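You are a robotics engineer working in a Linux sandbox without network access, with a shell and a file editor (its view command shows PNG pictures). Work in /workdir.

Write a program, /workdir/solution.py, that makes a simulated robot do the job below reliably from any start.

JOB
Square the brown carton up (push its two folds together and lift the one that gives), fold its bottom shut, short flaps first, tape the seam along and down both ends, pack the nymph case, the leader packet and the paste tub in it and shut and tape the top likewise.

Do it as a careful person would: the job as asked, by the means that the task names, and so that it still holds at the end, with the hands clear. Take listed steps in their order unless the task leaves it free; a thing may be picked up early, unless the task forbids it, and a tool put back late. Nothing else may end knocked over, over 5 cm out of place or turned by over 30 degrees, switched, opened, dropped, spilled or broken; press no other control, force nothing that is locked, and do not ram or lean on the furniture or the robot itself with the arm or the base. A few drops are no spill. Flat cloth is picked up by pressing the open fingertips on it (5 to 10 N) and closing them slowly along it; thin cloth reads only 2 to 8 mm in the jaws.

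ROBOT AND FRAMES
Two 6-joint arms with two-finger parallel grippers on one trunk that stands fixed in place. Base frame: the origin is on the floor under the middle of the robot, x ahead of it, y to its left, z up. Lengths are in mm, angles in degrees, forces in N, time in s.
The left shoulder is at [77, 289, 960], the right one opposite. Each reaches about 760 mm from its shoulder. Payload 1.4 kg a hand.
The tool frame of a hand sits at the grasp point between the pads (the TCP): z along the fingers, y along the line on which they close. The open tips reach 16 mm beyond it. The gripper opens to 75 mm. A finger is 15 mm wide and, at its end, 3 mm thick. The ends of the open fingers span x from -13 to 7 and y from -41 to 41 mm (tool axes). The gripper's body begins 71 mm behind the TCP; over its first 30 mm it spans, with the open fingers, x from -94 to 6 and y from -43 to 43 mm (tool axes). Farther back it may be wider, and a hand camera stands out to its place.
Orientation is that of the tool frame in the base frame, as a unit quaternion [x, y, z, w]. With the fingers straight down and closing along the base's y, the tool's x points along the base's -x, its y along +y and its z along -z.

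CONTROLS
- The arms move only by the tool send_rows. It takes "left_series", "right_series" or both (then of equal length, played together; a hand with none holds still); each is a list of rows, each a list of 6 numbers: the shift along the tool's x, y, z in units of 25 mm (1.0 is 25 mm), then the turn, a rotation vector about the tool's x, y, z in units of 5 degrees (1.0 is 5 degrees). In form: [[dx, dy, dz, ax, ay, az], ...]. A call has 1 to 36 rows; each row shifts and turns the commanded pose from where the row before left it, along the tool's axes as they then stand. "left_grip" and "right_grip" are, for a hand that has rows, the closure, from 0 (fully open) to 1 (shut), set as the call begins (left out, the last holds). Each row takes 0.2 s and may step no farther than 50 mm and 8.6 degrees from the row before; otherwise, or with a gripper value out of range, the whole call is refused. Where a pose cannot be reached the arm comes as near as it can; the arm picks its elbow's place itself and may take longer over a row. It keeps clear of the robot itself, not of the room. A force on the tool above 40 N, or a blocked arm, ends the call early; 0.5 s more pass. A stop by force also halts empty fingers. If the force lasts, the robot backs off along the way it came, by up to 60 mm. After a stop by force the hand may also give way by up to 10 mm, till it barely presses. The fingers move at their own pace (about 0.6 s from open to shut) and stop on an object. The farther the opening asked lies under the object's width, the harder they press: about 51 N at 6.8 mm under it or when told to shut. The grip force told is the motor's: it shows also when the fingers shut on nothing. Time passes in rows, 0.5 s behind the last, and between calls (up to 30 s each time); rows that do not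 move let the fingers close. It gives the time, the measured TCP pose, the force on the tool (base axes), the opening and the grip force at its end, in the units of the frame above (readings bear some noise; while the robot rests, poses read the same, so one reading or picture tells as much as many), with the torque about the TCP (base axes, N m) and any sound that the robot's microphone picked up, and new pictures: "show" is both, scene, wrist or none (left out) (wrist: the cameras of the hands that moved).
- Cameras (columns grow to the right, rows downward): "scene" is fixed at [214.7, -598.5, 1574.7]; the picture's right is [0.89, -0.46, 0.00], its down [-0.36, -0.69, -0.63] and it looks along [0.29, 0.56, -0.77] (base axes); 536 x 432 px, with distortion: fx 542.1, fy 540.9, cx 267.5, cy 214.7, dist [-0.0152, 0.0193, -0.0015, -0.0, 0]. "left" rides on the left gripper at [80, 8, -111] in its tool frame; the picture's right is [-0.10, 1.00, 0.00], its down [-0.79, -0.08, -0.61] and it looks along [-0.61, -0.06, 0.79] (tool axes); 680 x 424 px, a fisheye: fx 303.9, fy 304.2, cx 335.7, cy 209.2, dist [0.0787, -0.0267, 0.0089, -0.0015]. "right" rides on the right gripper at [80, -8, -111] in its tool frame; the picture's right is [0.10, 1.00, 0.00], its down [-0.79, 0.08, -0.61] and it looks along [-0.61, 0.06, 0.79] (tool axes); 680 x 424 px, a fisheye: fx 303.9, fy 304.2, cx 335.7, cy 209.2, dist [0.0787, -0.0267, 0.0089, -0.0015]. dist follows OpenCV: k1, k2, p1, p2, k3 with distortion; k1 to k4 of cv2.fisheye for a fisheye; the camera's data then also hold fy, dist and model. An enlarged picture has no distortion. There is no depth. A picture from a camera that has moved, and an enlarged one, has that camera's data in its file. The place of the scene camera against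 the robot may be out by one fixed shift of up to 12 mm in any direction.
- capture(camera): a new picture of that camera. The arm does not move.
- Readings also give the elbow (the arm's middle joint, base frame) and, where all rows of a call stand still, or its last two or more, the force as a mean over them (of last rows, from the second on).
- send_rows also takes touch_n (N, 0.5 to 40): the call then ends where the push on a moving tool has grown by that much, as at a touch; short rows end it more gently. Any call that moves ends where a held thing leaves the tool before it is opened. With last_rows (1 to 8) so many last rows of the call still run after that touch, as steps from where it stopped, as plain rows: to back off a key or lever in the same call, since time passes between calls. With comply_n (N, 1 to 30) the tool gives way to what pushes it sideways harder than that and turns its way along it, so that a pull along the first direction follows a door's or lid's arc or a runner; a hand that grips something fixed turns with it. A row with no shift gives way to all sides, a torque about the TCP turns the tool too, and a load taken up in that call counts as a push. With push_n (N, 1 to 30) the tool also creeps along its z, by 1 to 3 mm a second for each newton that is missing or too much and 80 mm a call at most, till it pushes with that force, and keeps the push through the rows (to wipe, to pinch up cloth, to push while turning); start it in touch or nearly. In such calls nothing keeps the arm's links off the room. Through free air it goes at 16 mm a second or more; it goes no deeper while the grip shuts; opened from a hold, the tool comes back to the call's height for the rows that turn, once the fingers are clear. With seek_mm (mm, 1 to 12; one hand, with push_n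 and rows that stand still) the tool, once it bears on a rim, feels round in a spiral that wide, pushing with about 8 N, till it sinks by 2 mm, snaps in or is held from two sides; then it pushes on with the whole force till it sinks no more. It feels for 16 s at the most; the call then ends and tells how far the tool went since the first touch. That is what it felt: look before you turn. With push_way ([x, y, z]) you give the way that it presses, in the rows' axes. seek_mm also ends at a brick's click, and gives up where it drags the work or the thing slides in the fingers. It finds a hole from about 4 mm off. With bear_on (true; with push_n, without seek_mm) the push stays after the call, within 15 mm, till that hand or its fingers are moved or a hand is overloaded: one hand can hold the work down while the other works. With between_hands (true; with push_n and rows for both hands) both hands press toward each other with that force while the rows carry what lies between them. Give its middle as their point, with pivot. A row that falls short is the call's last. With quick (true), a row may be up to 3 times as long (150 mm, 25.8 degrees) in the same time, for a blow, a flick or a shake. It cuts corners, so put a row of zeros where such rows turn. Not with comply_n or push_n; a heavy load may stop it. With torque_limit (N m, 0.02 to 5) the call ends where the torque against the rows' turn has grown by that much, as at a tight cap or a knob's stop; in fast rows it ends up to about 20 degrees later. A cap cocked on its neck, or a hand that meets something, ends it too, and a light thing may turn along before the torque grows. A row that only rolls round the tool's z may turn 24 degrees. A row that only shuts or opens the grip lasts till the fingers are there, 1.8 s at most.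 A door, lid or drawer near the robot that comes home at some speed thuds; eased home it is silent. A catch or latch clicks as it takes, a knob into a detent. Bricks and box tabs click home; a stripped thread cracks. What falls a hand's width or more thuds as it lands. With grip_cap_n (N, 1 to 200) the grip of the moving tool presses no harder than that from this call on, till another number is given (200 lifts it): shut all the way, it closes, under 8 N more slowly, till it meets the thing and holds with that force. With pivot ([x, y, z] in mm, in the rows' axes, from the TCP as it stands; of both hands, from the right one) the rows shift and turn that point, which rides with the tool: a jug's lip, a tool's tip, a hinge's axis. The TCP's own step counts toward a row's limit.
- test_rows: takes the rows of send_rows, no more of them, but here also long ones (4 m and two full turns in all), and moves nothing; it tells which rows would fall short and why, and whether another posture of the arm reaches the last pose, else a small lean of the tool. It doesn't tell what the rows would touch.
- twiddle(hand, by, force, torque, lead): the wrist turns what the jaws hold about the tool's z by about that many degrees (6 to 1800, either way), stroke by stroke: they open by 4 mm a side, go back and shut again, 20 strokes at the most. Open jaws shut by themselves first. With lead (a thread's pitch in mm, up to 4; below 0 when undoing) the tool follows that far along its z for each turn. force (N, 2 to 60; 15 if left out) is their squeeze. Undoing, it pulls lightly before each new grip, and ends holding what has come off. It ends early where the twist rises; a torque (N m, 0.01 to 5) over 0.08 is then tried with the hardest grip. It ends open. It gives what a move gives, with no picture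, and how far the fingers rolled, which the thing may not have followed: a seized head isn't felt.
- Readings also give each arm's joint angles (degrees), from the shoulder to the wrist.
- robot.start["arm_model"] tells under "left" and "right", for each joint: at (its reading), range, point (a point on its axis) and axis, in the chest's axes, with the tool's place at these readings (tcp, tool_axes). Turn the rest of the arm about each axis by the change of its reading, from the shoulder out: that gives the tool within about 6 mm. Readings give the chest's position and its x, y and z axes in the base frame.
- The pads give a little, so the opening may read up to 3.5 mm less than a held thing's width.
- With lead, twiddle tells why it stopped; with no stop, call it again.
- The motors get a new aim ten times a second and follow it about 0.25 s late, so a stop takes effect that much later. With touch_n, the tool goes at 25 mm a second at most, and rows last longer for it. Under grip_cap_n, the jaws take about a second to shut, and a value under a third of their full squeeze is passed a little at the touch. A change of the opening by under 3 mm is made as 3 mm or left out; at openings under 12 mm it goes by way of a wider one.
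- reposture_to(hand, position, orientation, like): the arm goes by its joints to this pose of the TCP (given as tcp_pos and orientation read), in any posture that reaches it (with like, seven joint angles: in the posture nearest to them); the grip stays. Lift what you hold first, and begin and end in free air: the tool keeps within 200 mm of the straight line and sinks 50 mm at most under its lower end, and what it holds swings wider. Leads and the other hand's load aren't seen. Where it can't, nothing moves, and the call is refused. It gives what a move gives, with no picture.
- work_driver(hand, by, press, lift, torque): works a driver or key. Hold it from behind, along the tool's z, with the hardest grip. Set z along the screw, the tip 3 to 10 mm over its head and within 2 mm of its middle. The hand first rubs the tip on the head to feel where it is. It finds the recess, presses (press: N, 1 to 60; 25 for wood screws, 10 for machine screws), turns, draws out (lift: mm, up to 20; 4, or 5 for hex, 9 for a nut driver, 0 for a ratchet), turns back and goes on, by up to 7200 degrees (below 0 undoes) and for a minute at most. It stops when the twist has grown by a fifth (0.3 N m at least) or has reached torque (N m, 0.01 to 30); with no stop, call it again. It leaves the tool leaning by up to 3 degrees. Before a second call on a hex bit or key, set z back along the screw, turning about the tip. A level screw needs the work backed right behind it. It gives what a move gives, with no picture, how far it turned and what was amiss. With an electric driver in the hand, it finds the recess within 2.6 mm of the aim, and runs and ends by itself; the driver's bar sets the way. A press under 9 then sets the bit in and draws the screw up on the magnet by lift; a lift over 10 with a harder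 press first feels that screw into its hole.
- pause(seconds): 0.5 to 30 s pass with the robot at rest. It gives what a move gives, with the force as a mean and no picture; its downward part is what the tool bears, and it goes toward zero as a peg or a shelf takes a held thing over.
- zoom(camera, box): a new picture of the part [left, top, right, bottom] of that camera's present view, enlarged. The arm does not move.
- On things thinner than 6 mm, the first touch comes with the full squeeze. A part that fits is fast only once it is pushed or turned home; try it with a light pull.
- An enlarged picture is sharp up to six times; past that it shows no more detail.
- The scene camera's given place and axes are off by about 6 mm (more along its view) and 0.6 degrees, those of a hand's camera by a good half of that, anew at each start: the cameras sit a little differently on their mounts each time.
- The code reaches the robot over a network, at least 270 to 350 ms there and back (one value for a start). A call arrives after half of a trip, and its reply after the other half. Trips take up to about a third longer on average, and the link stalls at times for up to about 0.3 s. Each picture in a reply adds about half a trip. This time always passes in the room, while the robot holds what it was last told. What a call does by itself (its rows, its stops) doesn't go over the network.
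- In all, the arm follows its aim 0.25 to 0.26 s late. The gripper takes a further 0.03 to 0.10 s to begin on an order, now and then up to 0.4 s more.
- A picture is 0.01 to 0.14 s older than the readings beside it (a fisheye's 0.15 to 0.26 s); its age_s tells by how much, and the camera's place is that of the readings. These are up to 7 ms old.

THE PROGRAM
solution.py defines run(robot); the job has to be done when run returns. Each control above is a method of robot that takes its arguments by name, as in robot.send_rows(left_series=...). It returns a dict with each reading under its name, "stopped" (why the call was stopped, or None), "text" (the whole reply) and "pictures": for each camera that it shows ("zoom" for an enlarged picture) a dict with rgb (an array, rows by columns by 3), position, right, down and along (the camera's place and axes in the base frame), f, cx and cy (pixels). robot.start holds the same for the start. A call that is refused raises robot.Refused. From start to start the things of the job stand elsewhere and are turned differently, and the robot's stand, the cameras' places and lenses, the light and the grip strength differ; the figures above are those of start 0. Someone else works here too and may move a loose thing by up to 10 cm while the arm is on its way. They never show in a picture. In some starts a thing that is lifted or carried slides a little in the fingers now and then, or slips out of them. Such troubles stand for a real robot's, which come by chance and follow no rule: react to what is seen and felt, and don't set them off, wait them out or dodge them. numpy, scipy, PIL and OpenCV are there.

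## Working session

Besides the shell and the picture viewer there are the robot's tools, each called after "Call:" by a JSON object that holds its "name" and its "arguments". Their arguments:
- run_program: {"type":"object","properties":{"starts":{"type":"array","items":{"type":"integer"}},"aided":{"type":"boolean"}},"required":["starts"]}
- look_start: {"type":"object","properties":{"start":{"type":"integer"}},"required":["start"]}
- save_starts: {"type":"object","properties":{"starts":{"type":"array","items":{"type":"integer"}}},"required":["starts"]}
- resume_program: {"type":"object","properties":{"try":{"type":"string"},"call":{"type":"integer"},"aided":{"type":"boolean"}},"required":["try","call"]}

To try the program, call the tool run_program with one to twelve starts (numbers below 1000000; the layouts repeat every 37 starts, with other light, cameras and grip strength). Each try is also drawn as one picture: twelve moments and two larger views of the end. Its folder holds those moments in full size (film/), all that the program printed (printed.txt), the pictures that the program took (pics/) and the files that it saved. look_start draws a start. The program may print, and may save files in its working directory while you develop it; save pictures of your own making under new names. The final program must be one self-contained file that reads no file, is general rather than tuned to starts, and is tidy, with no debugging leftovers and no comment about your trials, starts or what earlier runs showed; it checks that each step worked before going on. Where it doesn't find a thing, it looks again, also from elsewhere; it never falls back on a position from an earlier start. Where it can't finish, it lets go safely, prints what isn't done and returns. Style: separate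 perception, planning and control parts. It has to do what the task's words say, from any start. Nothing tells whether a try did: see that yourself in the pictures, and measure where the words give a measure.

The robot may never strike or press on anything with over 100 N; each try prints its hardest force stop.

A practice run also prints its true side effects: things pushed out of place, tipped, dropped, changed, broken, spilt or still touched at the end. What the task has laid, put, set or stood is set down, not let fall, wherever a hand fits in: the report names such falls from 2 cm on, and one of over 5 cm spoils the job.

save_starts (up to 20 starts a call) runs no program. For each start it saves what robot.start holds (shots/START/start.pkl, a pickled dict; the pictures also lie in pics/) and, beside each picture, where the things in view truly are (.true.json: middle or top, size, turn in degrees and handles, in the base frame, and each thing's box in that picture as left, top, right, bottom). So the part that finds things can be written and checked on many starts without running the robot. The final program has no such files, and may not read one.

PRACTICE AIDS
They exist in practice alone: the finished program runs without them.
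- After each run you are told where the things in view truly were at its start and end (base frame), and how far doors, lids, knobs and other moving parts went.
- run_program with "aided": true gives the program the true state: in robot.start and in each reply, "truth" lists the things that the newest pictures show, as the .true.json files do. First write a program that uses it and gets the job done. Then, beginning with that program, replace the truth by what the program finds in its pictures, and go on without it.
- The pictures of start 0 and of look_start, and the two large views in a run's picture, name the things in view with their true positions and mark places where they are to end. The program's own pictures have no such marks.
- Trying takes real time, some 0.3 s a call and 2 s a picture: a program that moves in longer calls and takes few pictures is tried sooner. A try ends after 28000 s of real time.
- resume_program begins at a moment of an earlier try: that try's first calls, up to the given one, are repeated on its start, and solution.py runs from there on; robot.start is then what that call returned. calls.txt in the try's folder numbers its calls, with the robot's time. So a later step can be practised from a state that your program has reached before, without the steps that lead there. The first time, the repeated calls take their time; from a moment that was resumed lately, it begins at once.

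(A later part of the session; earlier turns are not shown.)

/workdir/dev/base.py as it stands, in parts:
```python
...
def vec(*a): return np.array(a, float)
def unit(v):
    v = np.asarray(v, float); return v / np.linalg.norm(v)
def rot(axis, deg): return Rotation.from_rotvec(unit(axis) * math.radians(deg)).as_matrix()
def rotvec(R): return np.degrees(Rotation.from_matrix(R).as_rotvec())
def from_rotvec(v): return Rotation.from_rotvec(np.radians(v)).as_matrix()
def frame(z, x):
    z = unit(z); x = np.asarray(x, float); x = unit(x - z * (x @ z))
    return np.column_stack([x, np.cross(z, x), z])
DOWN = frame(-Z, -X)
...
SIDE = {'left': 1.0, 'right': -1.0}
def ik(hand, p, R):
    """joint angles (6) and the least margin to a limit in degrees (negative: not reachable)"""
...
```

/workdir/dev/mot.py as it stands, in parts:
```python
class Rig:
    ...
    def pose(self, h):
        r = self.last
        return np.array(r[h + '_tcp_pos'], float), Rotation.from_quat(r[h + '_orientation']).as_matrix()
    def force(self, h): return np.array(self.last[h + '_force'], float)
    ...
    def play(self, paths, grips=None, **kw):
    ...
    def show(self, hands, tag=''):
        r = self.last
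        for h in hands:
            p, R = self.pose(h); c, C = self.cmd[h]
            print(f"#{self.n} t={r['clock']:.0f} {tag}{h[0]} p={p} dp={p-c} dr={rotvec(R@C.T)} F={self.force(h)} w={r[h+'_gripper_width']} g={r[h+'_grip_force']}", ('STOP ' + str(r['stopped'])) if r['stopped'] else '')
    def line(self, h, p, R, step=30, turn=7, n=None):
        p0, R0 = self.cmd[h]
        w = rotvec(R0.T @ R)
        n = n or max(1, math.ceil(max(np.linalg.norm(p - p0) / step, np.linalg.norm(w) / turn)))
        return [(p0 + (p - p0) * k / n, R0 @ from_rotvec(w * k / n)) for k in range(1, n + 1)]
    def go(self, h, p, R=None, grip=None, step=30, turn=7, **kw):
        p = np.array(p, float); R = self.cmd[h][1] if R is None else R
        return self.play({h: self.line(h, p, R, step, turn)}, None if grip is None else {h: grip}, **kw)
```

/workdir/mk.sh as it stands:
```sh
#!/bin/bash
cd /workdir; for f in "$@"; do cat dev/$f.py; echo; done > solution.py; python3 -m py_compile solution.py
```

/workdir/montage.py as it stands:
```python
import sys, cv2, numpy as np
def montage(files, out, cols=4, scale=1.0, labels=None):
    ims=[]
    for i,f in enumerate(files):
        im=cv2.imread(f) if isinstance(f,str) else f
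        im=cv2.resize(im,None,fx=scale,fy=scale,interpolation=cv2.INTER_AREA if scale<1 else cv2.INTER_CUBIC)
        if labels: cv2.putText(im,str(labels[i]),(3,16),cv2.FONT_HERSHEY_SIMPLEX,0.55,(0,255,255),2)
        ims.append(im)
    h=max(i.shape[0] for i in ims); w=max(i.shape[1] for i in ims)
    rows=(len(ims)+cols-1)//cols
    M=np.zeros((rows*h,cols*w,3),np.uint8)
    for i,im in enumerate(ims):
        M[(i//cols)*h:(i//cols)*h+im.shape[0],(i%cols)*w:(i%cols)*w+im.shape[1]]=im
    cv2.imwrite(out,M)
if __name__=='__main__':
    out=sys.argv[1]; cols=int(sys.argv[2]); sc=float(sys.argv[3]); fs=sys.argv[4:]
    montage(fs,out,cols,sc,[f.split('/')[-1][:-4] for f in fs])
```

View /workdir/view/z.png

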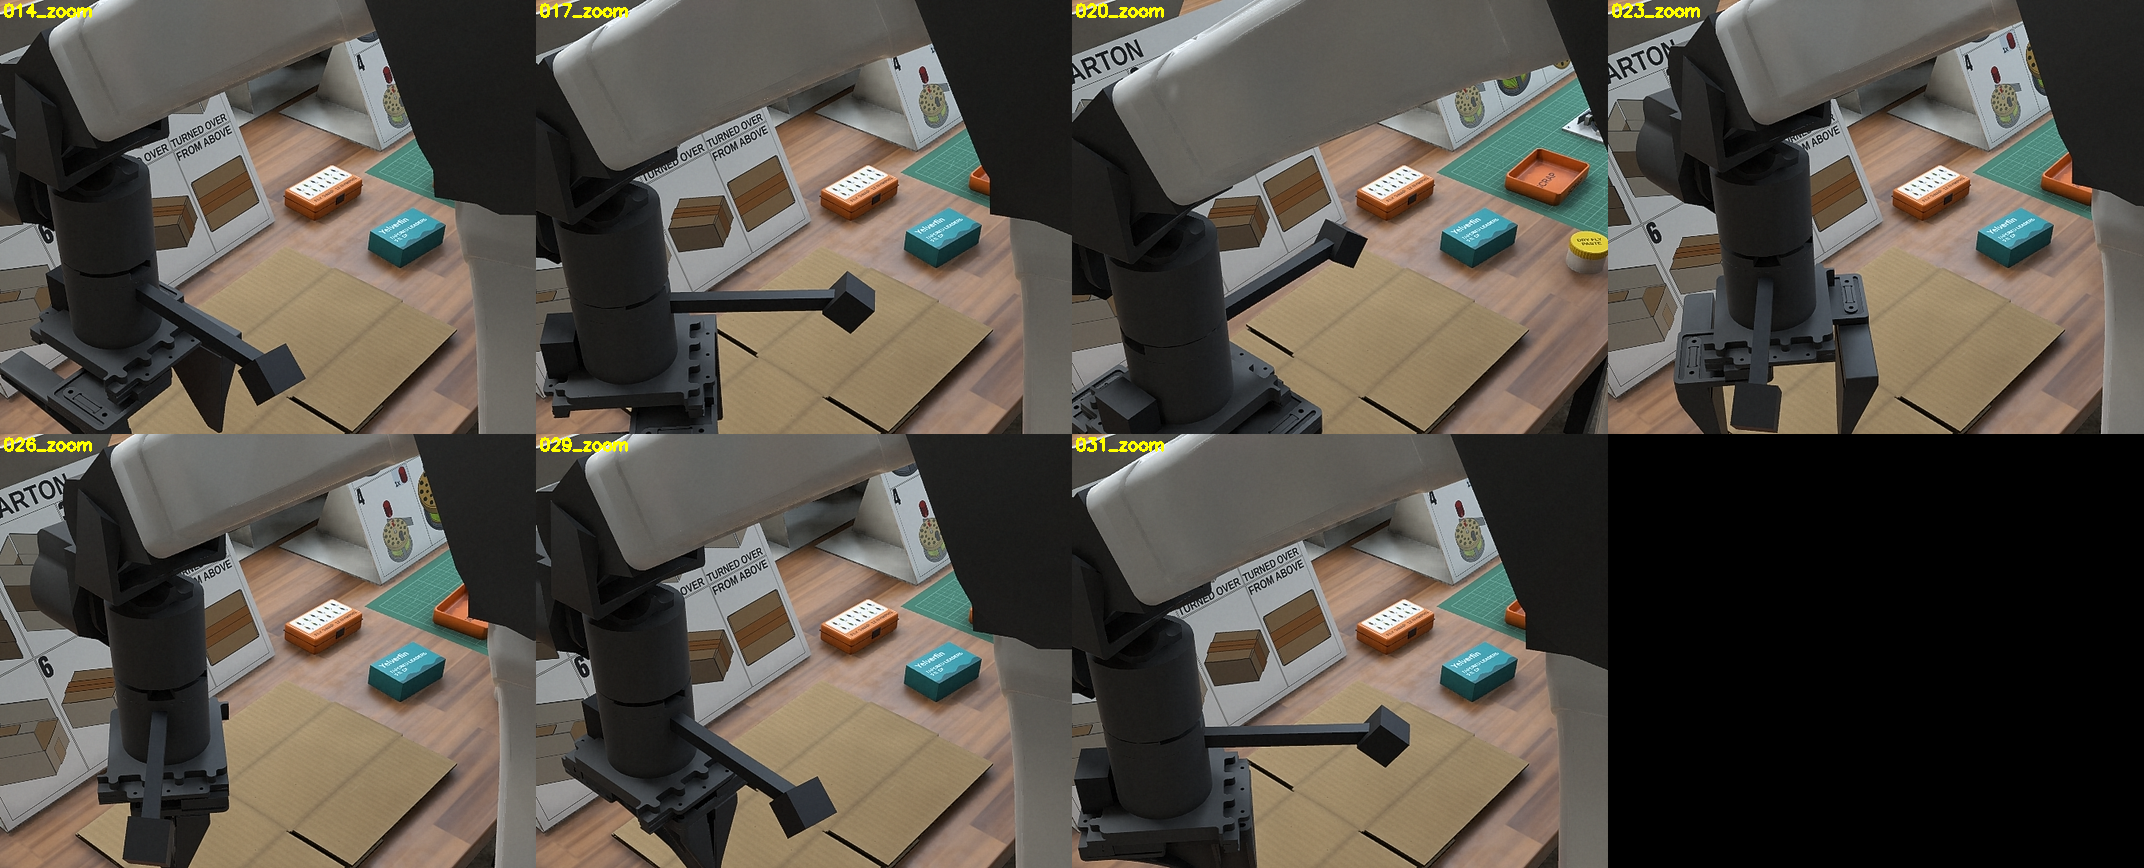

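```bash
cd /workdir; cat > dev/log.py <<'E'
import builtins
_LOG = open('log.txt', 'w')
def print(*a, **k):
    builtins.print(*a, **k, file=_LOG, flush=True)
def project(pic, P):
    P = np.atleast_2d(np.asarray(P, float)) - np.asarray(pic['position'], float)
    c = P @ np.array([pic['right'], pic['down'], pic['along']], float).T
    x, y = c[:, 0] / c[:, 2], c[:, 1] / c[:, 2]
    d = pic.get('dist')
    if d is not None and pic.get('model') == 'fisheye':
        r = np.hypot(c[:, 0], c[:, 1]) + 1e-9; t = np.arctan2(r, c[:, 2])
        s = t * (1 + d[0] * t**2 + d[1] * t**4 + d[2] * t**6 + d[3] * t**8) / r
        x, y = c[:, 0] * s, c[:, 1] * s
    elif d is not None:
        r2 = x * x + y * y; k = 1 + d[0] * r2 + d[1] * r2**2 + d[4] * r2**3
        x, y = x * k + 2 * d[2] * x * y + d[3] * (r2 + 2 * x * x), y * k + d[2] * (r2 + 2 * y * y) + 2 * d[3] * x * y
    return np.column_stack([pic['cx'] + pic['f'] * x, pic['cy'] + pic.get('fy', pic['f']) * y])
def zoom_at(robot, pic, cam, P, half):
    u, v = project(pic, P)[0]
    H, W = pic['rgb'].shape[:2]
    a = half * W / H
    u = min(max(u, a), W - a); v = min(max(v, half), H - half)
    return robot.zoom(camera=cam, box=[int(u - a), int(v - half), int(u + a), int(v + half)])
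E
cat > dev/x.py <<'E'
def run(robot):
    g=Rig(robot); sc=robot.start['pictures']['scene']
    cam=np.array(sc['position'])
    P=vec(380,200,930)
    v=unit(P-cam)
    # tool y along the view, tool x along the view
    for grip in (0,1):
        z=unit(np.cross(v,np.cross(vec(0,0,-1),v)))
        for x in (np.cross(z,v),-v):
            R=frame(vec(0,0,-1),x)
            print(ik('left',P,R))
            g.go('left',P,R,grip=grip)
            r=zoom_at(robot,sc,'scene',g.pose('left')[0]+vec(0,0,45)-30*R[:,0],90)
    g.go('left',[430,365,900],rot(Y,15)@DOWN,grip=0,show='wrist')
    pic=g.last['pictures']['left']
    zoom_at(robot,pic,'left',[500,365,760],120)
    g.go('left',[520,365,900],rot(Y,15)@DOWN,grip=0,show='wrist')
    pic=g.last['pictures']['left']
    zoom_at(robot,pic,'left',[500,365,760],120)
    print(g.last['truth'])
E
./mk.sh base log mot x
```

```text
(no output)
```

Call:
{"name": "run_program", "arguments": {"starts": [2], "aided": true}}

```text
start 2: the program ran to its end; ended at 20 s after 12 calls; force stops 0; side effects: none; picture: runs/005_start2/film.png
truly, at the start (base frame, mm): brown carton middle [435.0, 130.0, 732.0], turned -90.0 degrees; nymph case middle [590.0, -235.0, 743.0], turned -94.0 degrees; brown carton inside top [395.0, 130.0, 803.0], turned -90.0 degrees; leader packet middle [450.0, -216.0, 744.0], turned -98.0 degrees; paste tub middle [334.0, -270.0, 746.0], turned -135.0 degrees; brown carton left bottom flap middle [358.0, 160.0, 738.0], turned to 0.0 degrees (shut 90.0, open 0.0); brown carton front bottom flap middle [354.0, 130.0, 732.0], turned to 0.0 degrees (shut 90.0, open 0.0); brown carton left wall middle [435.0, 160.0, 738.0], turned to 2.0 degrees (shut 90.0, open 0.0); spool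 nut middle [460.0, -605.0, 775.0], turned -90.0 degrees; scrap tray middle [460.0, -405.0, 741.0], turned -87.0 degrees; brown carton back bottom flap middle [354.0, -10.0, 741.0], turned to 0.0 degrees (shut 90.0, open 0.0); reel spool middle [460.0, -605.0, 759.0], turned -130.0 degrees; brown carton right bottom flap middle [358.0, -40.0, 734.0], turned to -0.0 degrees (shut 90.0, open 0.0); brown carton back wall middle [435.0, -10.0, 741.0], turned to 178.0 degrees (shut 90.0, open 0.0); reel frame middle [466.0, -605.0, 754.0], turned -90.0 degrees; brown carton left top flap middle [512.0, 160.0, 738.0], turned to 0.0 degrees (shut 90.0, open 0.0)
truly, at the end (base frame, mm): brown carton middle [435.0, 130.0, 732.0], turned -90.0 degrees; nymph case middle [590.0, -235.0, 743.0], turned -94.0 degrees; brown carton inside top [395.0, 130.0, 803.0], turned -90.0 degrees; leader packet middle [450.0, -216.0, 744.0], turned -98.0 degrees; paste tub middle [334.0, -270.0, 746.0], turned -135.0 degrees; red tape gun middle [454.0, 365.0, 759.0], turned 0.0 degrees; brown carton left wall middle [435.0, 160.0, 738.0], turned to 2.0 degrees (shut 90.0, open 0.0); brown carton left bottom flap middle [358.0, 160.0, 738.0], turned to 0.0 degrees (shut 90.0, open 0.0); brown carton left top flap middle [512.0, 160.0, 738.0], turned to 0.0 degrees (shut 90.0, open 0.0); brown carton front bottom flap middle [354.0, 130.0, 732.0], turned to 0.0 degrees (shut 90.0, open 0.0); brown carton front top flap middle [516.0, 130.0, 732.0], turned to 0.0 degrees (shut 90.0, open 0.0); scrap tray middle [460.0, -405.0, 741.0], turned -87.0 degrees; spool nut middle [460.0, -605.0, 775.0], turned -90.0 degrees; reel spool middle [460.0, -605.0, 759.0], turned -130.0 degrees; reel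 frame middle [466.0, -605.0, 754.0], turned -90.0 degrees; brown carton back wall middle [435.0, -10.0, 741.0], turned to 178.0 degrees (shut 90.0, open 0.0)
truly, parts that move: brown carton left bottom flap turns from 90 (shut) to 0 (open) degrees: 0 at the start, 0 to 0 on the way, 0 at the end; brown carton front bottom flap turns from 90 (shut) to 0 (open) degrees: 0 at the start, 0 to 0 on the way, 0 at the end; brown carton left wall turns from 90 (shut) to 0 (open) degrees: 2 at the start, 2 to 2 on the way, 2 at the end; brown carton back bottom flap turns from 90 (shut) to 0 (open) degrees: 0 at the start, 0 to 0 on the way, 0 at the end; brown carton right bottom flap turns from 90 (shut) to 0 (open) degrees: -0 at the start, -0 to -0 on the way, -0 at the end; brown carton back wall turns from 90 (shut) to 0 (open) degrees: 178 at the start, 178 to 178 on the way, 178 at the end; brown carton left top flap turns from 90 (shut) to 0 (open) degrees: 0 at the start, 0 to 0 on the way, 0 at the end; brown carton front top flap turns from 90 (shut) to 0 (open) degrees: 0 at the start, 0 to 0 on the way, 0 at the end
```

```bash
cd /workdir; ls runs/005_start2; cut -c1-200 runs/005_start2/log.txt; python3 montage.py view/z.png 3 1.0 runs/005_start2/pics/*zoom*.png
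```

```text
calls.txt
film
film.png
log.txt
pics
printed.txt
solution.py
(array([11.2, 19.9, 92.6, 67.6, 90. , 54.3]), np.float64(20.424658189653456))
#1 t=2 l p=[377.8 200.9 931.4] dp=[-2.2  0.9  1.4] dr=[ 0.4 -0.1 -1.1] F=[-0.2  0.1  1.7] w=74.9 g=0.0 
(array([ 20.7,  23.2,  87.9,  68.9,  90. , -26.3]), np.float64(19.131110403295352))
#2 t=6 l p=[378.8 199.6 929.2] dp=[-1.2 -0.4 -0.8] dr=[0.2 0.3 1.7] F=[ 2.7 -1.7  0.7] w=74.9 g=0.0 
(array([11.2, 19.9, 92.6, 67.6, 90. , 54.3]), np.float64(20.424658189653456))
#3 t=10 l p=[378.6 202.2 927.6] dp=[-1.4  2.2 -2.4] dr=[ 0.3  0.7 -1.7] F=[ 2.1 -0.9 -0.2] w=0.0 g=38.9 
(array([ 20.7,  23.2,  87.9,  68.9,  90. , -26.3]), np.float64(19.131110403295352))
#4 t=14 l p=[378.5 199.9 928.3] dp=[-1.5 -0.1 -1.7] dr=[0.2 0.3 1.2] F=[ 4.  -0.7 -0.2] w=0.0 g=39.3 
#5 t=17 l p=[431.8 353.7 900.1] dp=[  1.8 -11.3   0.1] dr=[-0.7 -2.  -3.5] F=[-3.8  0.3  0.1] w=74.9 g=0.0 
#6 t=19 l p=[431.  353.  900.5] dp=[-89.  -12.    0.5] dr=[-0.6 -1.7 -3.2] F=[-1.3 -0.4  0.2] w=74.9 g=0.0 
[{'name': 'brown carton', 'centre': [435.0, 130.0, 732.0], 'size': [200.0, 91.0, 4.0], 'yaw': -90.0, 'tilt': 0, 'foot_top_z': [730.0, 733.0]}, {'name': 'nymph case', 'centre': [590.0, -235.0, 743.0], 
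```

View /workdir/view/z.png

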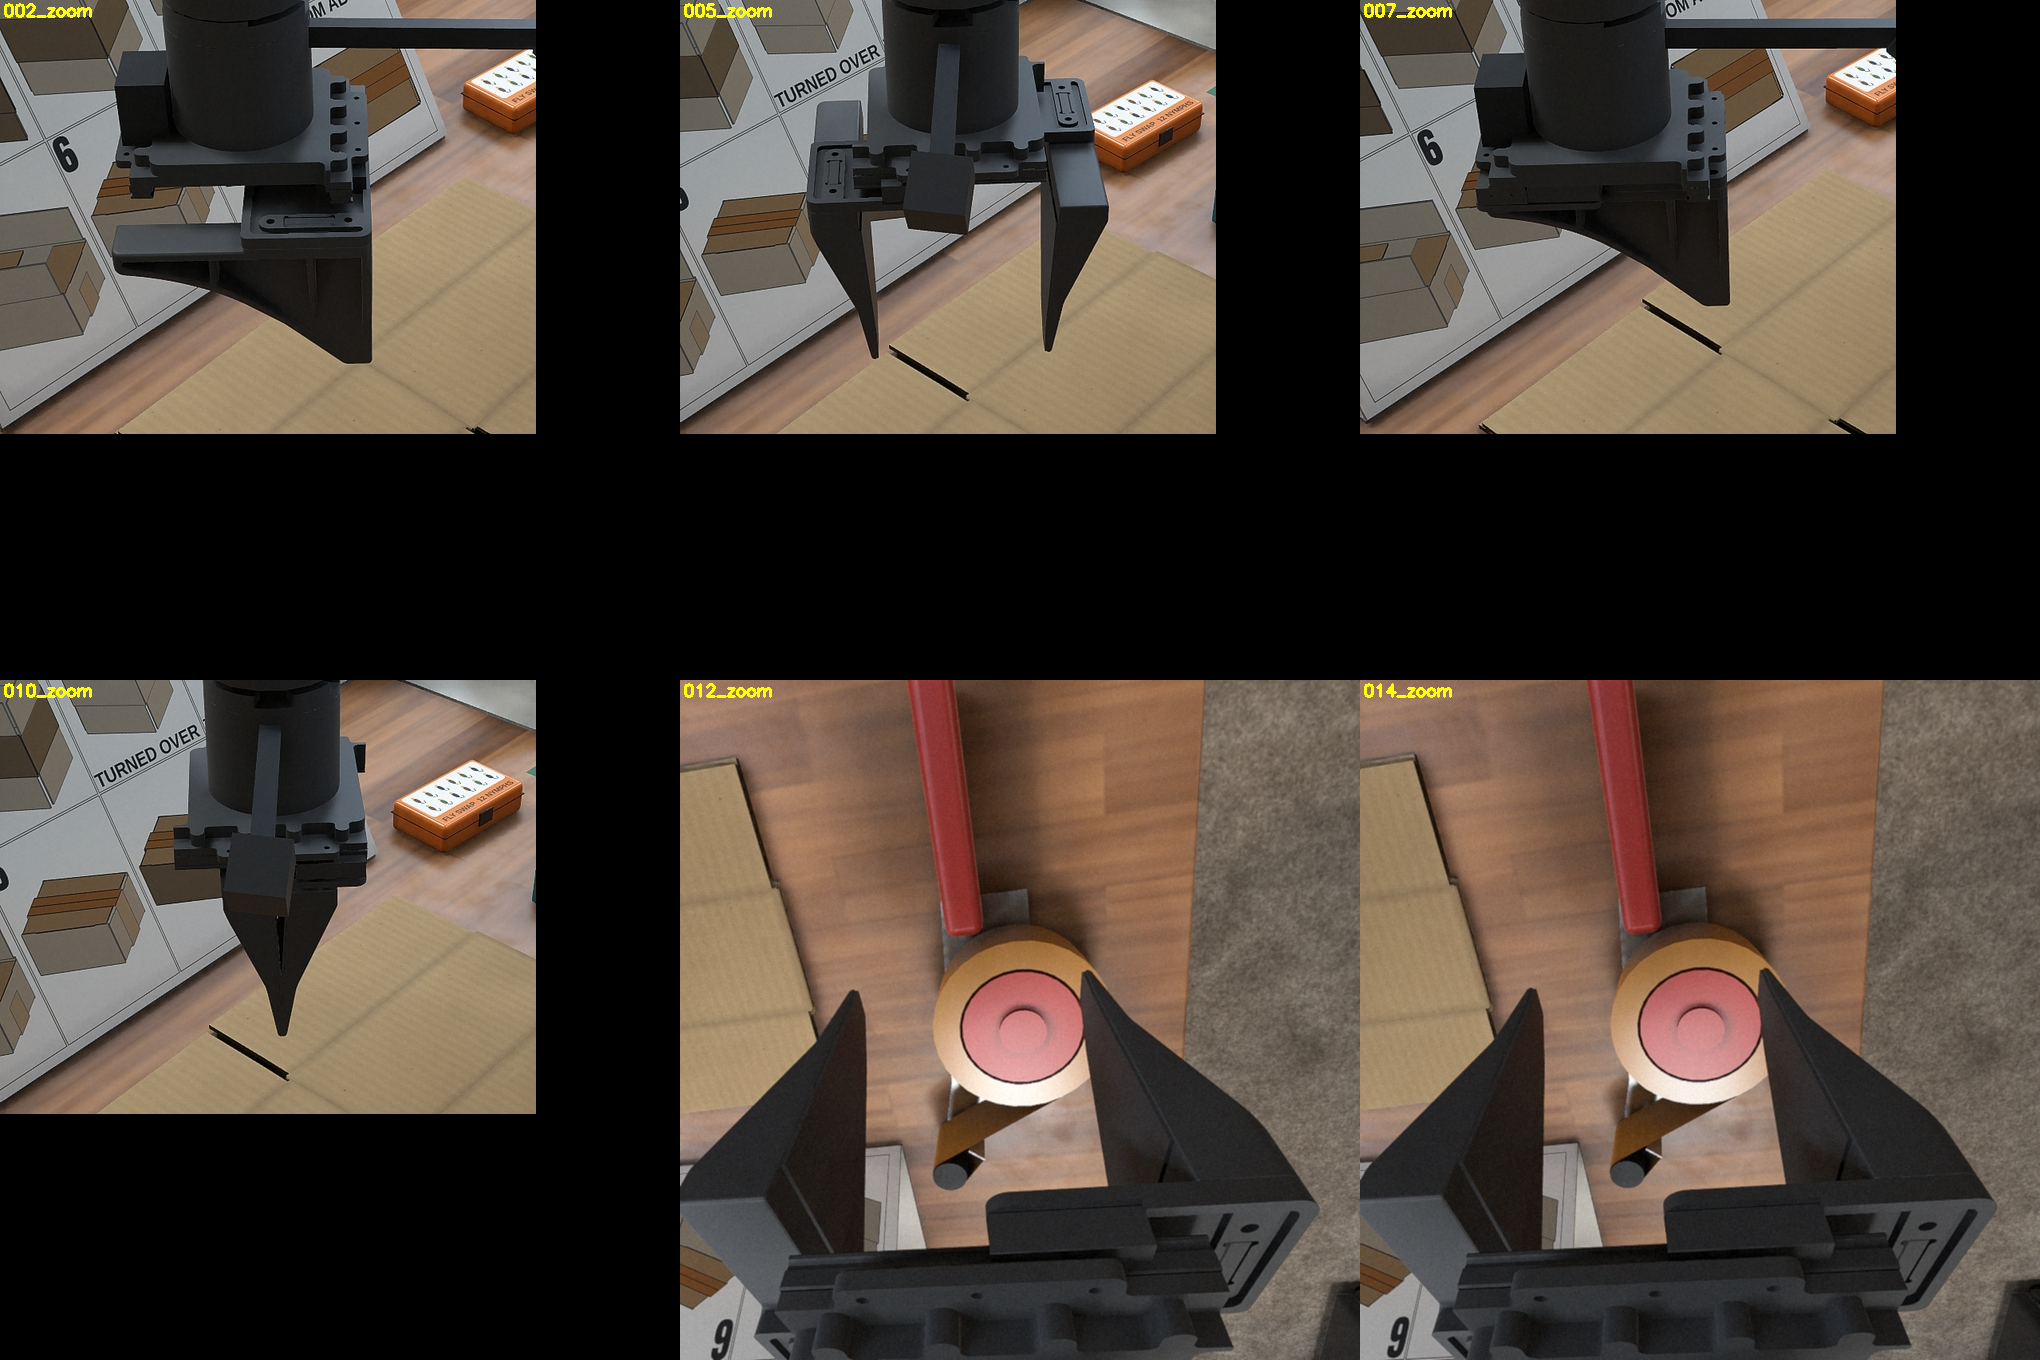

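```bash
cd /workdir; cat >> dev/log.py <<'E'
def truth(r):
    return {t['name'].replace('brown carton', 'c').replace(' flap', '').replace('bottom', 'b').replace('top', 't'): t for t in r.get('truth', [])}
def tr(r, tag=''):
    T = truth(r); s = []
    for n, t in T.items():
        if 'now' in t: s.append(f"{n[2:]}={t['now']:.0f}")
        elif n in ('c', 'red tape gun', 'c inside'): s.append(f"{n}={t.get('centre', t.get('top'))} yaw{t['yaw']} tilt{t.get('tilt')}")
    print('   T', tag, ' '.join(sorted(s)))
E
cat >> dev/mot.py <<'E'
    def resync(self, h, a, b):
        """after a stop: the command lies on the line a-b, as far along as the tool got"""
        p, R = self.pose(h); d = b[0] - a[0]
        t = float(np.clip((p - a[0]) @ d / max(d @ d, 1e-9), 0, 1))
        self.cmd[h] = (a[0] + t * d, a[1] @ from_rotvec(t * rotvec(a[1].T @ b[1])))
    def touch(self, h, p, n=4, **kw):
        a = self.cmd[h]; b = (np.array(p, float), a[1])
        r = self.play({h: self.line(h, *b, step=10)}, touch_n=n, **kw)
        if r['stopped']: self.resync(h, a, b)
        return r
    def both(self, goals, grips=None, step=30, turn=7, **kw):
        n = max(len(self.line(h, np.array(goals[h][0], float), goals[h][1], step, turn)) for h in goals)
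        return self.play({h: self.line(h, np.array(goals[h][0], float), goals[h][1], n=n) for h in goals}, grips, **kw)
    def snap(self, tag=''):
        r = self.robot.capture(camera='scene'); tr(r, tag); return r
E
cat > dev/x.py <<'E'
def run(robot):
    g=Rig(robot)
    c=vec(435,130,730)
    RL=rot(X,-25)@DOWN; RR=rot(X,25)@DOWN
    tl=c+vec(0,115,0); tr_=c+vec(0,-255,0)
    g.both({'left':(tl+vec(0,0,100)-16*RL[:,2],RL),'right':(tr_+vec(0,0,100)-16*RR[:,2],RR)},{'left':1,'right':1})
    g.both({'left':(tl+vec(0,0,20)-16*RL[:,2],RL),'right':(tr_+vec(0,0,20)-16*RR[:,2],RR)})
    for h in SIDE:
        g.touch(h,g.cmd[h][0]-vec(0,0,40),3)
    tr(g.last,'nopic')
    g.snap()
    g.go('left',g.cmd['left'][0]+vec(0,-13,1),step=5)
    z0=g.cmd['right'][0][2]
    g.go('right',g.cmd['right'][0]+vec(0,13,1),step=5); g.snap()
    g.go('right',g.cmd['right'][0]+vec(0,8,0),step=5); g.snap()
    tr(g.last,'nopic')
    piv=c+vec(0,-100,3)
    def arc(a,rad=140): return piv+vec(0,-rad*math.cos(math.radians(a)),rad*math.sin(math.radians(a))-4)-16*RR[:,2]
    prev=2
    for a in (6,12,25,45,70,90):
        g.play({'right':[(arc(b,135),RR) for b in np.linspace(prev,a,6)[1:]]}); prev=a
        g.snap(a)
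    g.go('right',g.cmd['right'][0]+vec(0,-60,0),step=10); g.snap('rel')
    robot.pause(seconds=5); g.snap('5s')
E
./mk.sh base log mot x
```

```text
(no output)
```

Call:
{"name": "run_program", "arguments": {"starts": [2], "aided": true}}

```text
start 2: the program ran to its end; ended at 39 s after 26 calls; force stops 0; side effects: none; picture: runs/006_start2/film.png
truly, at the start (base frame, mm): brown carton middle [435.0, 130.0, 732.0], turned -90.0 degrees; nymph case middle [590.0, -235.0, 743.0], turned -94.0 degrees; brown carton inside top [395.0, 130.0, 803.0], turned -90.0 degrees; leader packet middle [450.0, -216.0, 744.0], turned -98.0 degrees; paste tub middle [334.0, -270.0, 746.0], turned -135.0 degrees; brown carton left bottom flap middle [358.0, 160.0, 738.0], turned to 0.0 degrees (shut 90.0, open 0.0); brown carton front bottom flap middle [354.0, 130.0, 732.0], turned to 0.0 degrees (shut 90.0, open 0.0); brown carton left wall middle [435.0, 160.0, 738.0], turned to 2.0 degrees (shut 90.0, open 0.0); spool nut middle [460.0, -605.0, 775.0], turned -90.0 degrees; scrap tray middle [460.0, -405.0, 741.0], turned -87.0 degrees; brown carton back bottom flap middle [354.0, -10.0, 741.0], turned to 0.0 degrees (shut 90.0, open 0.0); reel spool middle [460.0, -605.0, 759.0], turned -130.0 degrees; brown carton right bottom flap middle [358.0, -40.0, 734.0], turned to -0.0 degrees (shut 90.0, open 0.0); brown carton back wall middle [435.0, -10.0, 741.0], turned to 178.0 degrees (shut 90.0, open 0.0); reel frame middle [466.0, -605.0, 754.0], turned -90.0 degrees; brown carton left top flap middle [512.0, 160.0, 738.0], turned to 0.0 degrees (shut 90.0, open 0.0)
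truly, at the end (base frame, mm): brown carton middle [435.0, 131.0, 732.0], turned -90.0 degrees; nymph case middle [590.0, -235.0, 743.0], turned -94.0 degrees; brown carton inside top [395.0, 131.0, 803.0], turned -90.0 degrees; leader packet middle [450.0, -216.0, 744.0], turned -98.0 degrees; paste tub middle [334.0, -270.0, 746.0], turned -135.0 degrees; brown carton left wall middle [435.0, 161.0, 738.0], turned to 2.0 degrees (shut 90.0, open 0.0); brown carton left bottom flap middle [358.0, 161.0, 738.0], turned to 0.0 degrees (shut 90.0, open 0.0); brown carton left top flap middle [512.0, 161.0, 738.0], turned to 0.0 degrees (shut 90.0, open 0.0); red tape gun middle [454.0, 365.0, 759.0], turned 0.0 degrees; brown carton back wall middle [435.0, -9.0, 741.0], turned to 178.0 degrees (shut 90.0, open 0.0); brown carton front bottom flap middle [354.0, 131.0, 732.0], turned to 0.0 degrees (shut 90.0, open 0.0); brown carton front top flap middle [516.0, 131.0, 732.0], turned to 0.0 degrees (shut 90.0, open 0.0); brown carton back bottom flap middle [354.0, -9.0, 741.0], turned to 0.0 degrees (shut 90.0, open 0.0); brown carton back top flap middle [517.0, -9.0, 741.0], turned to 0.0 degrees (shut 90.0, open 0.0); carton leaflet middle [699.0, 60.0, 863.0], turned -90.0 degrees; scrap tray middle [460.0, -405.0, 741.0], turned -87.0 degrees
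truly, parts that move: brown carton left bottom flap turns from 90 (shut) to 0 (open) degrees: 0 at the start, 0 to 0 on the way, 0 at the end; brown carton front bottom flap turns from 90 (shut) to 0 (open) degrees: 0 at the start, 0 to 0 on the way, 0 at the end; brown carton left wall turns from 90 (shut) to 0 (open) degrees: 2 at the start, 2 to 2 on the way, 2 at the end; brown carton back bottom flap turns from 90 (shut) to 0 (open) degrees: 0 at the start, 0 to 0 on the way, 0 at the end; brown carton right bottom flap turns from 90 (shut) to 0 (open) degrees: -0 at the start, -0 to -0 on the way, -0 at the end; brown carton back wall turns from 90 (shut) to 0 (open) degrees: 178 at the start, 178 to 178 on the way, 178 at the end; brown carton left top flap turns from 90 (shut) to 0 (open) degrees: 0 at the start, 0 to 0 on the way, 0 at the end; brown carton right wall turns from 90 (shut) to 0 (open) degrees: 2 at the start, 2 to 2 on the way, 2 at the end
```

```bash
cd /workdir; cat > lg.sh <<'E'
#!/bin/bash
d=$(ls -d /workdir/runs/* | tail -1); [ -n "$1" ] && d=$(ls -d /workdir/runs/$1*)
sed 's/STOP stopped in row/STOP row/; s/the force on the tool changed by as much as was asked.*/touch/; s/\[ */[/g; s/  */ /g' $d/log.txt | cut -c1-${W:-220}
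E
chmod +x lg.sh; ./lg.sh; python3 montage.py view/z.png 4 0.8 $(ls runs/006_start2/pics/*scene.png | sed -n 2,9p)
```

```text
#1 t=4 l p=[433.6 252.3 846.2] dp=[-1.4 0.5 1.7] dr=[1. 0.5 0.7] F=[-3. -0.2 0.7] w=0.0 g=43.2 
#1 t=4 r p=[433.6 -136.2 845.4] dp=[-1.4 -4.4 0.9] dr=[-0.9 -0.3 0.8] F=[-2.4 0.5 0. ] w=0.0 g=41.0 
#2 t=5 l p=[432.9 251.7 766.4] dp=[-2.1 -0.1 1.9] dr=[0.5 1. 0.2] F=[0.1 0.2 0.8] w=0.0 g=43.4 
#2 t=5 r p=[433.7 -133.2 765.8] dp=[-1.3 -1.4 1.3] dr=[-0.8 0.3 0.5] F=[-0.1 -0.9 0.6] w=0.0 g=40.8 
#3 t=7 l p=[434.8 251.3 745.3] dp=[-0.2 -0.5 20.8] dr=[-0.5 0.5 0.3] F=[3.6 1.8 3.2] w=0.0 g=43.0 STOP row 4 (left hand): touch
#4 t=10 r p=[435.8 -132.1 745.3] dp=[0.8 -0.3 20.8] dr=[-0. 0.1 0.4] F=[-0.9 -1.8 2.5] w=0.0 g=41.0 STOP row 4 (right hand): touch
 T nopic back t=0 back wall=178 c inside=[395.0, 130.0, 803.0] yaw-90.0 tiltNone c=[435.0, 130.0, 732.0] yaw-90.0 tilt0 front b=0 front t=0 left b=0 left t=0 left wall=2 red tape gun=[454.0, 365.0, 759.0] yaw0.0 tilt0 ri
 T back t=0 back wall=178 c inside=[395.0, 130.0, 803.0] yaw-90.0 tiltNone c=[435.0, 130.0, 732.0] yaw-90.0 tilt0 front b=0 front t=0 left b=0 left t=0 left wall=2 red tape gun=[454.0, 365.0, 759.0] yaw0.0 tilt0 right b=
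#5 t=12 l p=[434.4 240.3 745.9] dp=[-0.6 1.5 -0.4] dr=[0.2 0.6 -0.1] F=[-0.3 -0.5 0.2] w=0.0 g=43.2 
#6 t=13 r p=[434.6 -121.8 745.4] dp=[-0.4 -3. -0.9] dr=[-1. -0.4 1. ] F=[0.2 0.7 -0.4] w=0.0 g=40.7 
 T back t=0 back wall=178 c inside=[395.0, 130.0, 803.0] yaw-90.0 tiltNone c=[435.0, 130.0, 732.0] yaw-90.0 tilt0 front b=0 front t=0 left b=0 left t=0 left wall=2 red tape gun=[454.0, 365.0, 759.0] yaw0.0 tilt0 right b=
#7 t=15 r p=[435.6 -113.2 746.2] dp=[0.6 -2.4 -0.1] dr=[-0.8 -0.7 0.9] F=[-2.2 -2.1 1.1] w=0.0 g=41.5 
 T back b=0 back t=0 back wall=178 c inside=[395.0, 130.0, 803.0] yaw-90.0 tiltNone c=[435.0, 130.0, 732.0] yaw-90.0 tilt0 front t=0 left b=0 left t=0 left wall=2 red tape gun=[454.0, 365.0, 759.0] yaw0.0 tilt0 right b=-
 T nopic back b=0 back t=0 back wall=178 c inside=[395.0, 130.0, 803.0] yaw-90.0 tiltNone c=[435.0, 130.0, 732.0] yaw-90.0 tilt0 front t=0 left b=0 left t=0 left wall=2 red tape gun=[454.0, 365.0, 759.0] yaw0.0 tilt0 rig
#8 t=17 r p=[437.5 -112.1 752.8] dp=[2.5 -1.1 -4.8] dr=[-0.8 -0.8 0.8] F=[-0.8 -0.1 -1.9] w=0.0 g=40.9 
 T 6 back b=0 back t=0 back wall=178 c inside=[395.0, 131.0, 803.0] yaw-90.0 tiltNone c=[435.0, 131.0, 732.0] yaw-90.0 tilt0 front t=0 left b=0 left t=0 left wall=2 red tape gun=[454.0, 365.0, 759.0] yaw0.0 tilt0 right b
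#9 t=20 r p=[437.7 -111.1 767.2] dp=[2.7 -2.3 -4.4] dr=[-0.7 -0.9 0.9] F=[2. 0.4 -1.2] w=0.0 g=41.1 
 T 12 back t=0 back wall=178 c inside=[395.0, 131.0, 803.0] yaw-90.0 tiltNone c=[435.0, 131.0, 732.0] yaw-90.0 tilt0 front b=0 front t=0 left b=0 left t=0 left wall=2 red tape gun=[454.0, 365.0, 759.0] yaw0.0 tilt0 right
#10 t=22 r p=[437.1 -99.4 795.9] dp=[2.1 -0.3 -4.7] dr=[-0.5 -0.9 1. ] F=[0.9 -0.4 -2.1] w=0.0 g=41.0 
 T 25 back t=0 back wall=178 c inside=[395.0, 131.0, 803.0] yaw-90.0 tiltNone c=[435.0, 131.0, 732.0] yaw-90.0 tilt0 front b=0 front t=0 left b=0 left t=0 left wall=2 red tape gun=[454.0, 365.0, 759.0] yaw0.0 tilt0 right
#11 t=25 r p=[436. -72.3 835.4] dp=[1. -0.1 -3.6] dr=[-0. -0.8 1.1] F=[0.8 -0.5 -1.2] w=0.0 g=40.1 
 T 45 back t=0 back wall=178 c inside=[395.0, 131.0, 803.0] yaw-90.0 tiltNone c=[435.0, 131.0, 732.0] yaw-90.0 tilt0 front b=0 front t=0 left b=0 left t=0 left wall=2 red tape gun=[454.0, 365.0, 759.0] yaw0.0 tilt0 right
#12 t=27 r p=[435.3 -21.8 871.3] dp=[0.3 1.1 0.9] dr=[0.4 -1.4 1.2] F=[-4.4 -1.5 -0.5] w=0.0 g=41.0 
 T 70 back b=0 back t=0 back wall=178 c inside=[395.0, 131.0, 803.0] yaw-90.0 tiltNone c=[435.0, 131.0, 732.0] yaw-90.0 tilt0 front b=0 front t=0 left b=0 left t=0 left wall=2 red tape gun=[454.0, 365.0, 759.0] yaw0.0 ti
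#13 t=29 r p=[436. 25.7 879.6] dp=[1. 2.5 1.1] dr=[0.4 -1.3 1.2] F=[-3.8 -2.8 0. ] w=0.0 g=40.6 
 T 90 back b=0 back t=0 back wall=178 c inside=[395.0, 131.0, 803.0] yaw-90.0 tiltNone c=[435.0, 131.0, 732.0] yaw-90.0 tilt0 front b=0 front t=0 left b=0 left t=0 left wall=2 red tape gun=[454.0, 365.0, 759.0] yaw0.0 ti
#14 t=32 r p=[433.9 -37.8 875.1] dp=[-1.1 -1. -3.4] dr=[-1.3 0.2 -0.2] F=[3.7 1. 0.3] w=0.0 g=41.0 
 T rel back b=0 back wall=178 c inside=[395.0, 131.0, 803.0] yaw-90.0 tiltNone c=[435.0, 131.0, 732.0] yaw-90.0 tilt0 front b=0 front t=0 left b=0 left t=0 left wall=2 red tape gun=[454.0, 365.0, 759.0] yaw0.0 tilt0 righ
 T 5s back b=0 back wall=178 c inside=[395.0, 131.0, 803.0] yaw-90.0 tiltNone c=[435.0, 131.0, 732.0] yaw-90.0 tilt0 front b=0 front t=0 left b=0 left t=0 left wall=2 red tape gun=[454.0, 365.0, 759.0] yaw0.0 tilt0 right
```

View /workdir/view/z.png

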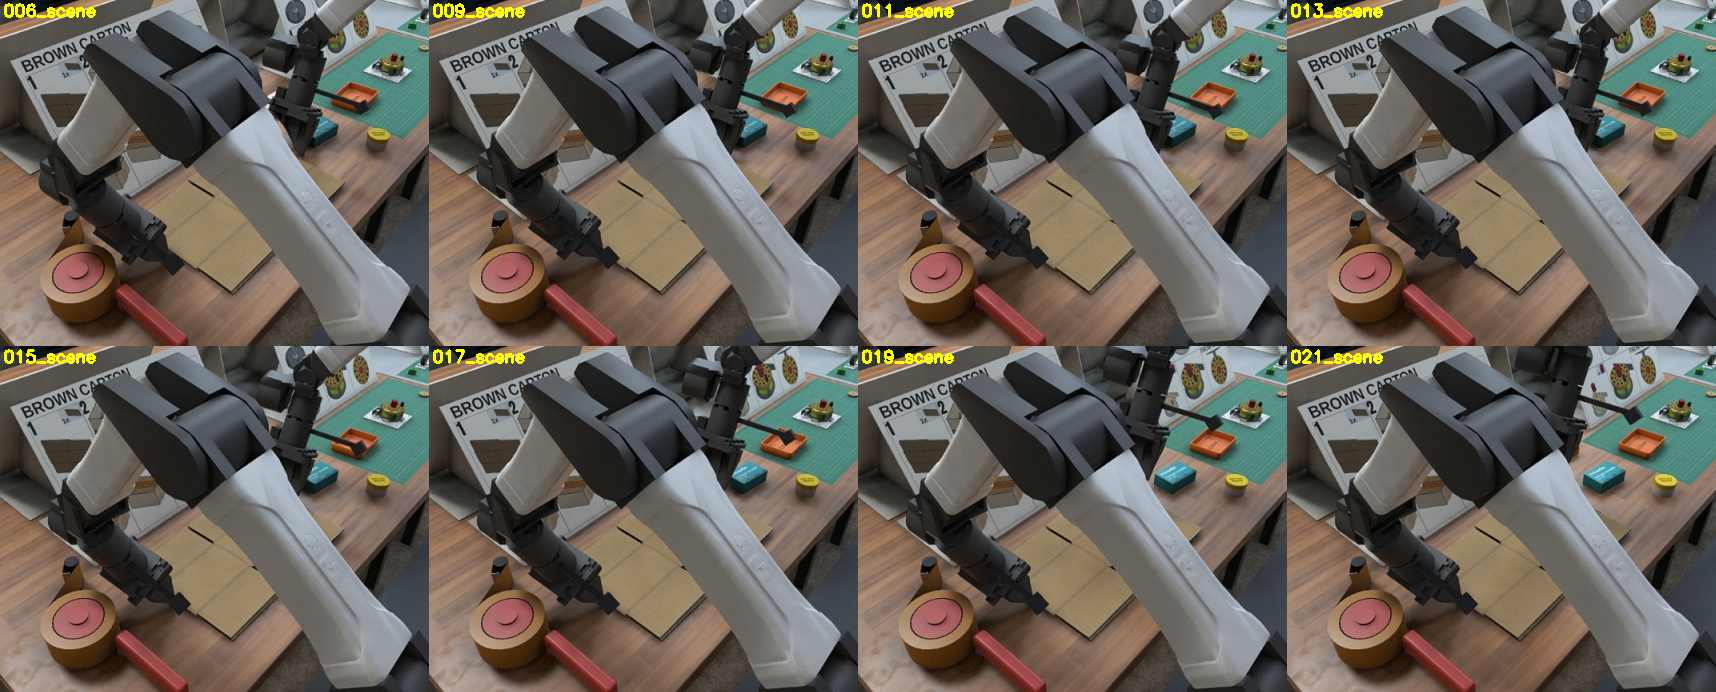

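```bash
cd /workdir; python3 - <<'E'
s=open('dev/log.py').read()
i=s.index('def tr(r')
s=s[:i]+'''def tr(r, tag=''):
    T = truth(r); s = []
    f = lambda n: (f"{T[n]['now']:.0f}" if n in T else '-')
    s.append('walls ' + '/'.join(f('c ' + w + ' wall') for w in ('left', 'right', 'back')))
    for e in 'bt': s.append(e + ' l/r/f/b ' + '/'.join(f(f'c {w} {e}') for w in ('left', 'right', 'front', 'back')))
    for n in ('c', 'red tape gun'):
        if n in T: t = T[n]; s.append(f"{n[-3:]}={[int(v) for v in t['centre']]} y{t['yaw']:.0f} t{t.get('tilt')}")
    print('   T', tag, ' | '.join(s))
'''
open('dev/log.py','w').write(s)
s=open('dev/mot.py').read()
s=s.replace('''p={p} dp={p-c} dr={rotvec(R@C.T)} F={self.force(h)} w={r[h+'_gripper_width']} g={r[h+'_grip_force']}"''','''p={I(p)} dp={I(p-c)} dr={I(rotvec(R@C.T))} F={I(self.force(h))} w={r[h+'_gripper_width']:.0f}"''')
s="def I(v): return ','.join(str(int(round(x))) for x in v)\n"+s
open('dev/mot.py','w').write(s)
E
cat > dev/x.py <<'E'
def run(robot):
    g=Rig(robot)
    c=vec(435,180,730)
    RL=rot(X,-25)@DOWN; RR=rot(X,15)@DOWN
    tl=c+vec(0,115,0); tr_=c+vec(0,-255,0)
    g.both({'left':(tl+vec(0,0,100)-16*RL[:,2],RL),'right':(tr_+vec(0,0,100)-16*RR[:,2],RR)},{'left':1,'right':1})
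    g.both({'left':(tl+vec(0,0,20)-16*RL[:,2],RL),'right':(tr_+vec(0,0,20)-16*RR[:,2],RR)})
    for h in SIDE:
        g.touch(h,g.cmd[h][0]-vec(0,0,40),3)
    g.go('left',g.cmd['left'][0]+vec(0,-16,0),step=5)
    g.go('right',g.cmd['right'][0]+vec(0,15,1),step=5); g.snap()
    for k in range(5):
        g.go('right',g.cmd['right'][0]+vec(0,5,0),step=5); g.show(['left']); g.snap()
    piv=c+vec(0,-100,3)
    def arc(a,rad=140): return piv+vec(0,-rad*math.cos(math.radians(a)),rad*math.sin(math.radians(a))-4)-16*RR[:,2]
    prev=2
    for a in (6,12,25,45,70,90):
        g.play({'right':[(arc(b,118),RR) for b in np.linspace(prev,a,6)[1:]]}); prev=a
        g.show(['left']); g.snap(a)
    g.go('right',g.cmd['right'][0]+vec(0,-60,0),step=10); g.snap('rel')
    robot.pause(seconds=5); g.snap('5s')
E
./mk.sh base log mot x
```

```text
(no output)
```

Call:
{"name": "run_program", "arguments": {"starts": [10], "aided": true}}

```text
start 10: the program ran to its end; ended at 44 s after 33 calls; force stops 0; side effects: swap carton right is still touched; swap carton left is still touched; picture: runs/007_start10/film.png
truly, at the start (base frame, mm): nymph case middle [603.0, -208.0, 743.0], turned 153.0 degrees; brown carton inside top [395.0, 180.0, 803.0], turned -90.0 degrees; leader packet middle [381.0, -120.0, 744.0], turned 108.0 degrees; paste tub middle [294.0, -128.0, 746.0], turned -130.0 degrees; brown carton left bottom flap middle [358.0, 210.0, 738.0], turned to 0.0 degrees (shut 90.0, open 0.0); brown carton front bottom flap middle [354.0, 180.0, 732.0], turned to 0.0 degrees (shut 90.0, open 0.0); brown carton left wall middle [435.0, 210.0, 738.0], turned to 2.0 degrees (shut 90.0, open 0.0); brown carton back bottom flap middle [354.0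, 40.0, 741.0], turned to 0.0 degrees (shut 90.0, open 0.0); brown carton back wall middle [435.0, 40.0, 741.0], turned to 178.0 degrees (shut 90.0, open 0.0); brown carton left top flap middle [512.0, 210.0, 738.0], turned to 0.0 degrees (shut 90.0, open 0.0); brown carton front top flap middle [516.0, 180.0, 732.0], turned to 0.0 degrees (shut 90.0, open 0.0); red tape gun middle [454.0, 415.0, 759.0], turned 0.0 degrees; brown carton back top flap middle [516.0, 40.0, 741.0], turned to 0.0 degrees (shut 90.0, open 0.0); scrap tray middle [460.0, -355.0, 741.0], turned -87.0 degrees; carton leaflet middle [699.0, 110.0, 863.0], turned -90.0 degrees
truly, at the end (base frame, mm): nymph case middle [603.0, -208.0, 743.0], turned 153.0 degrees; brown carton inside top [395.0, 225.0, 833.0], turned -92.0 degrees; leader packet middle [381.0, -120.0, 744.0], turned 108.0 degrees; paste tub middle [294.0, -128.0, 746.0], turned -130.0 degrees; brown carton left wall middle [433.0, 233.0, 761.0], turned to 2.1 degrees (shut 90.0, open 0.0); brown carton right wall middle [426.0, 40.0, 817.0], turned to 2.1 degrees (shut 90.0, open 0.0); brown carton left bottom flap middle [356.0, 236.0, 763.0], turned to 0.0 degrees (shut 90.0, open 0.0); brown carton back wall middle [427.0, 71.0, 814.0], turned to 177.9 degrees (shut 90.0, open 0.0); brown carton left top flap middle [510.0, 229.0, 759.0], turned to 0.0 degrees (shut 90.0, open 0.0); brown carton right bottom flap middle [348.0, 44.0, 818.0], turned to -0.0 degrees (shut 90.0, open 0.0); red tape gun middle [454.0, 415.0, 759.0], turned 0.0 degrees; brown carton front bottom flap middle [350.0, 206.0, 765.0], turned to -0.0 degrees (shut 90.0, open 0.0); brown carton front top flap middle [513.0, 198.0, 762.0], turned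 to 0.0 degrees (shut 90.0, open 0.0); brown carton back top flap middle [508.0, 68.0, 812.0], turned to 0.0 degrees (shut 90.0, open 0.0); brown carton back bottom flap middle [346.0, 75.0, 816.0], turned to 0.0 degrees (shut 90.0, open 0.0); carton leaflet middle [699.0, 110.0, 863.0], turned -90.0 degrees
truly, parts that move: brown carton left bottom flap turns from 90 (shut) to 0 (open) degrees: 0 at the start, 0 to 0 on the way, 0 at the end; brown carton front bottom flap turns from 90 (shut) to 0 (open) degrees: 0 at the start, 0 to 0 on the way, -0 at the end; brown carton left wall turns from 90 (shut) to 0 (open) degrees: 2 at the start, 2 to 2.1 on the way, 2.1 at the end; brown carton back bottom flap turns from 90 (shut) to 0 (open) degrees: 0 at the start, 0 to 0 on the way, 0 at the end; brown carton back wall turns from 90 (shut) to 0 (open) degrees: 178 at the start, 177.9 to 178 on the way, 177.9 at the end; brown carton left top flap turns from 90 (shut) to 0 (open) degrees: 0 at the start, 0 to 0 on the way, 0 at the end; brown carton front top flap turns from 90 (shut) to 0 (open) degrees: 0 at the start, 0 to 0 on the way, 0 at the end; brown carton back top flap turns from 90 (shut) to 0 (open) degrees: 0 at the start, 0 to 0 on the way, 0 at the end
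```

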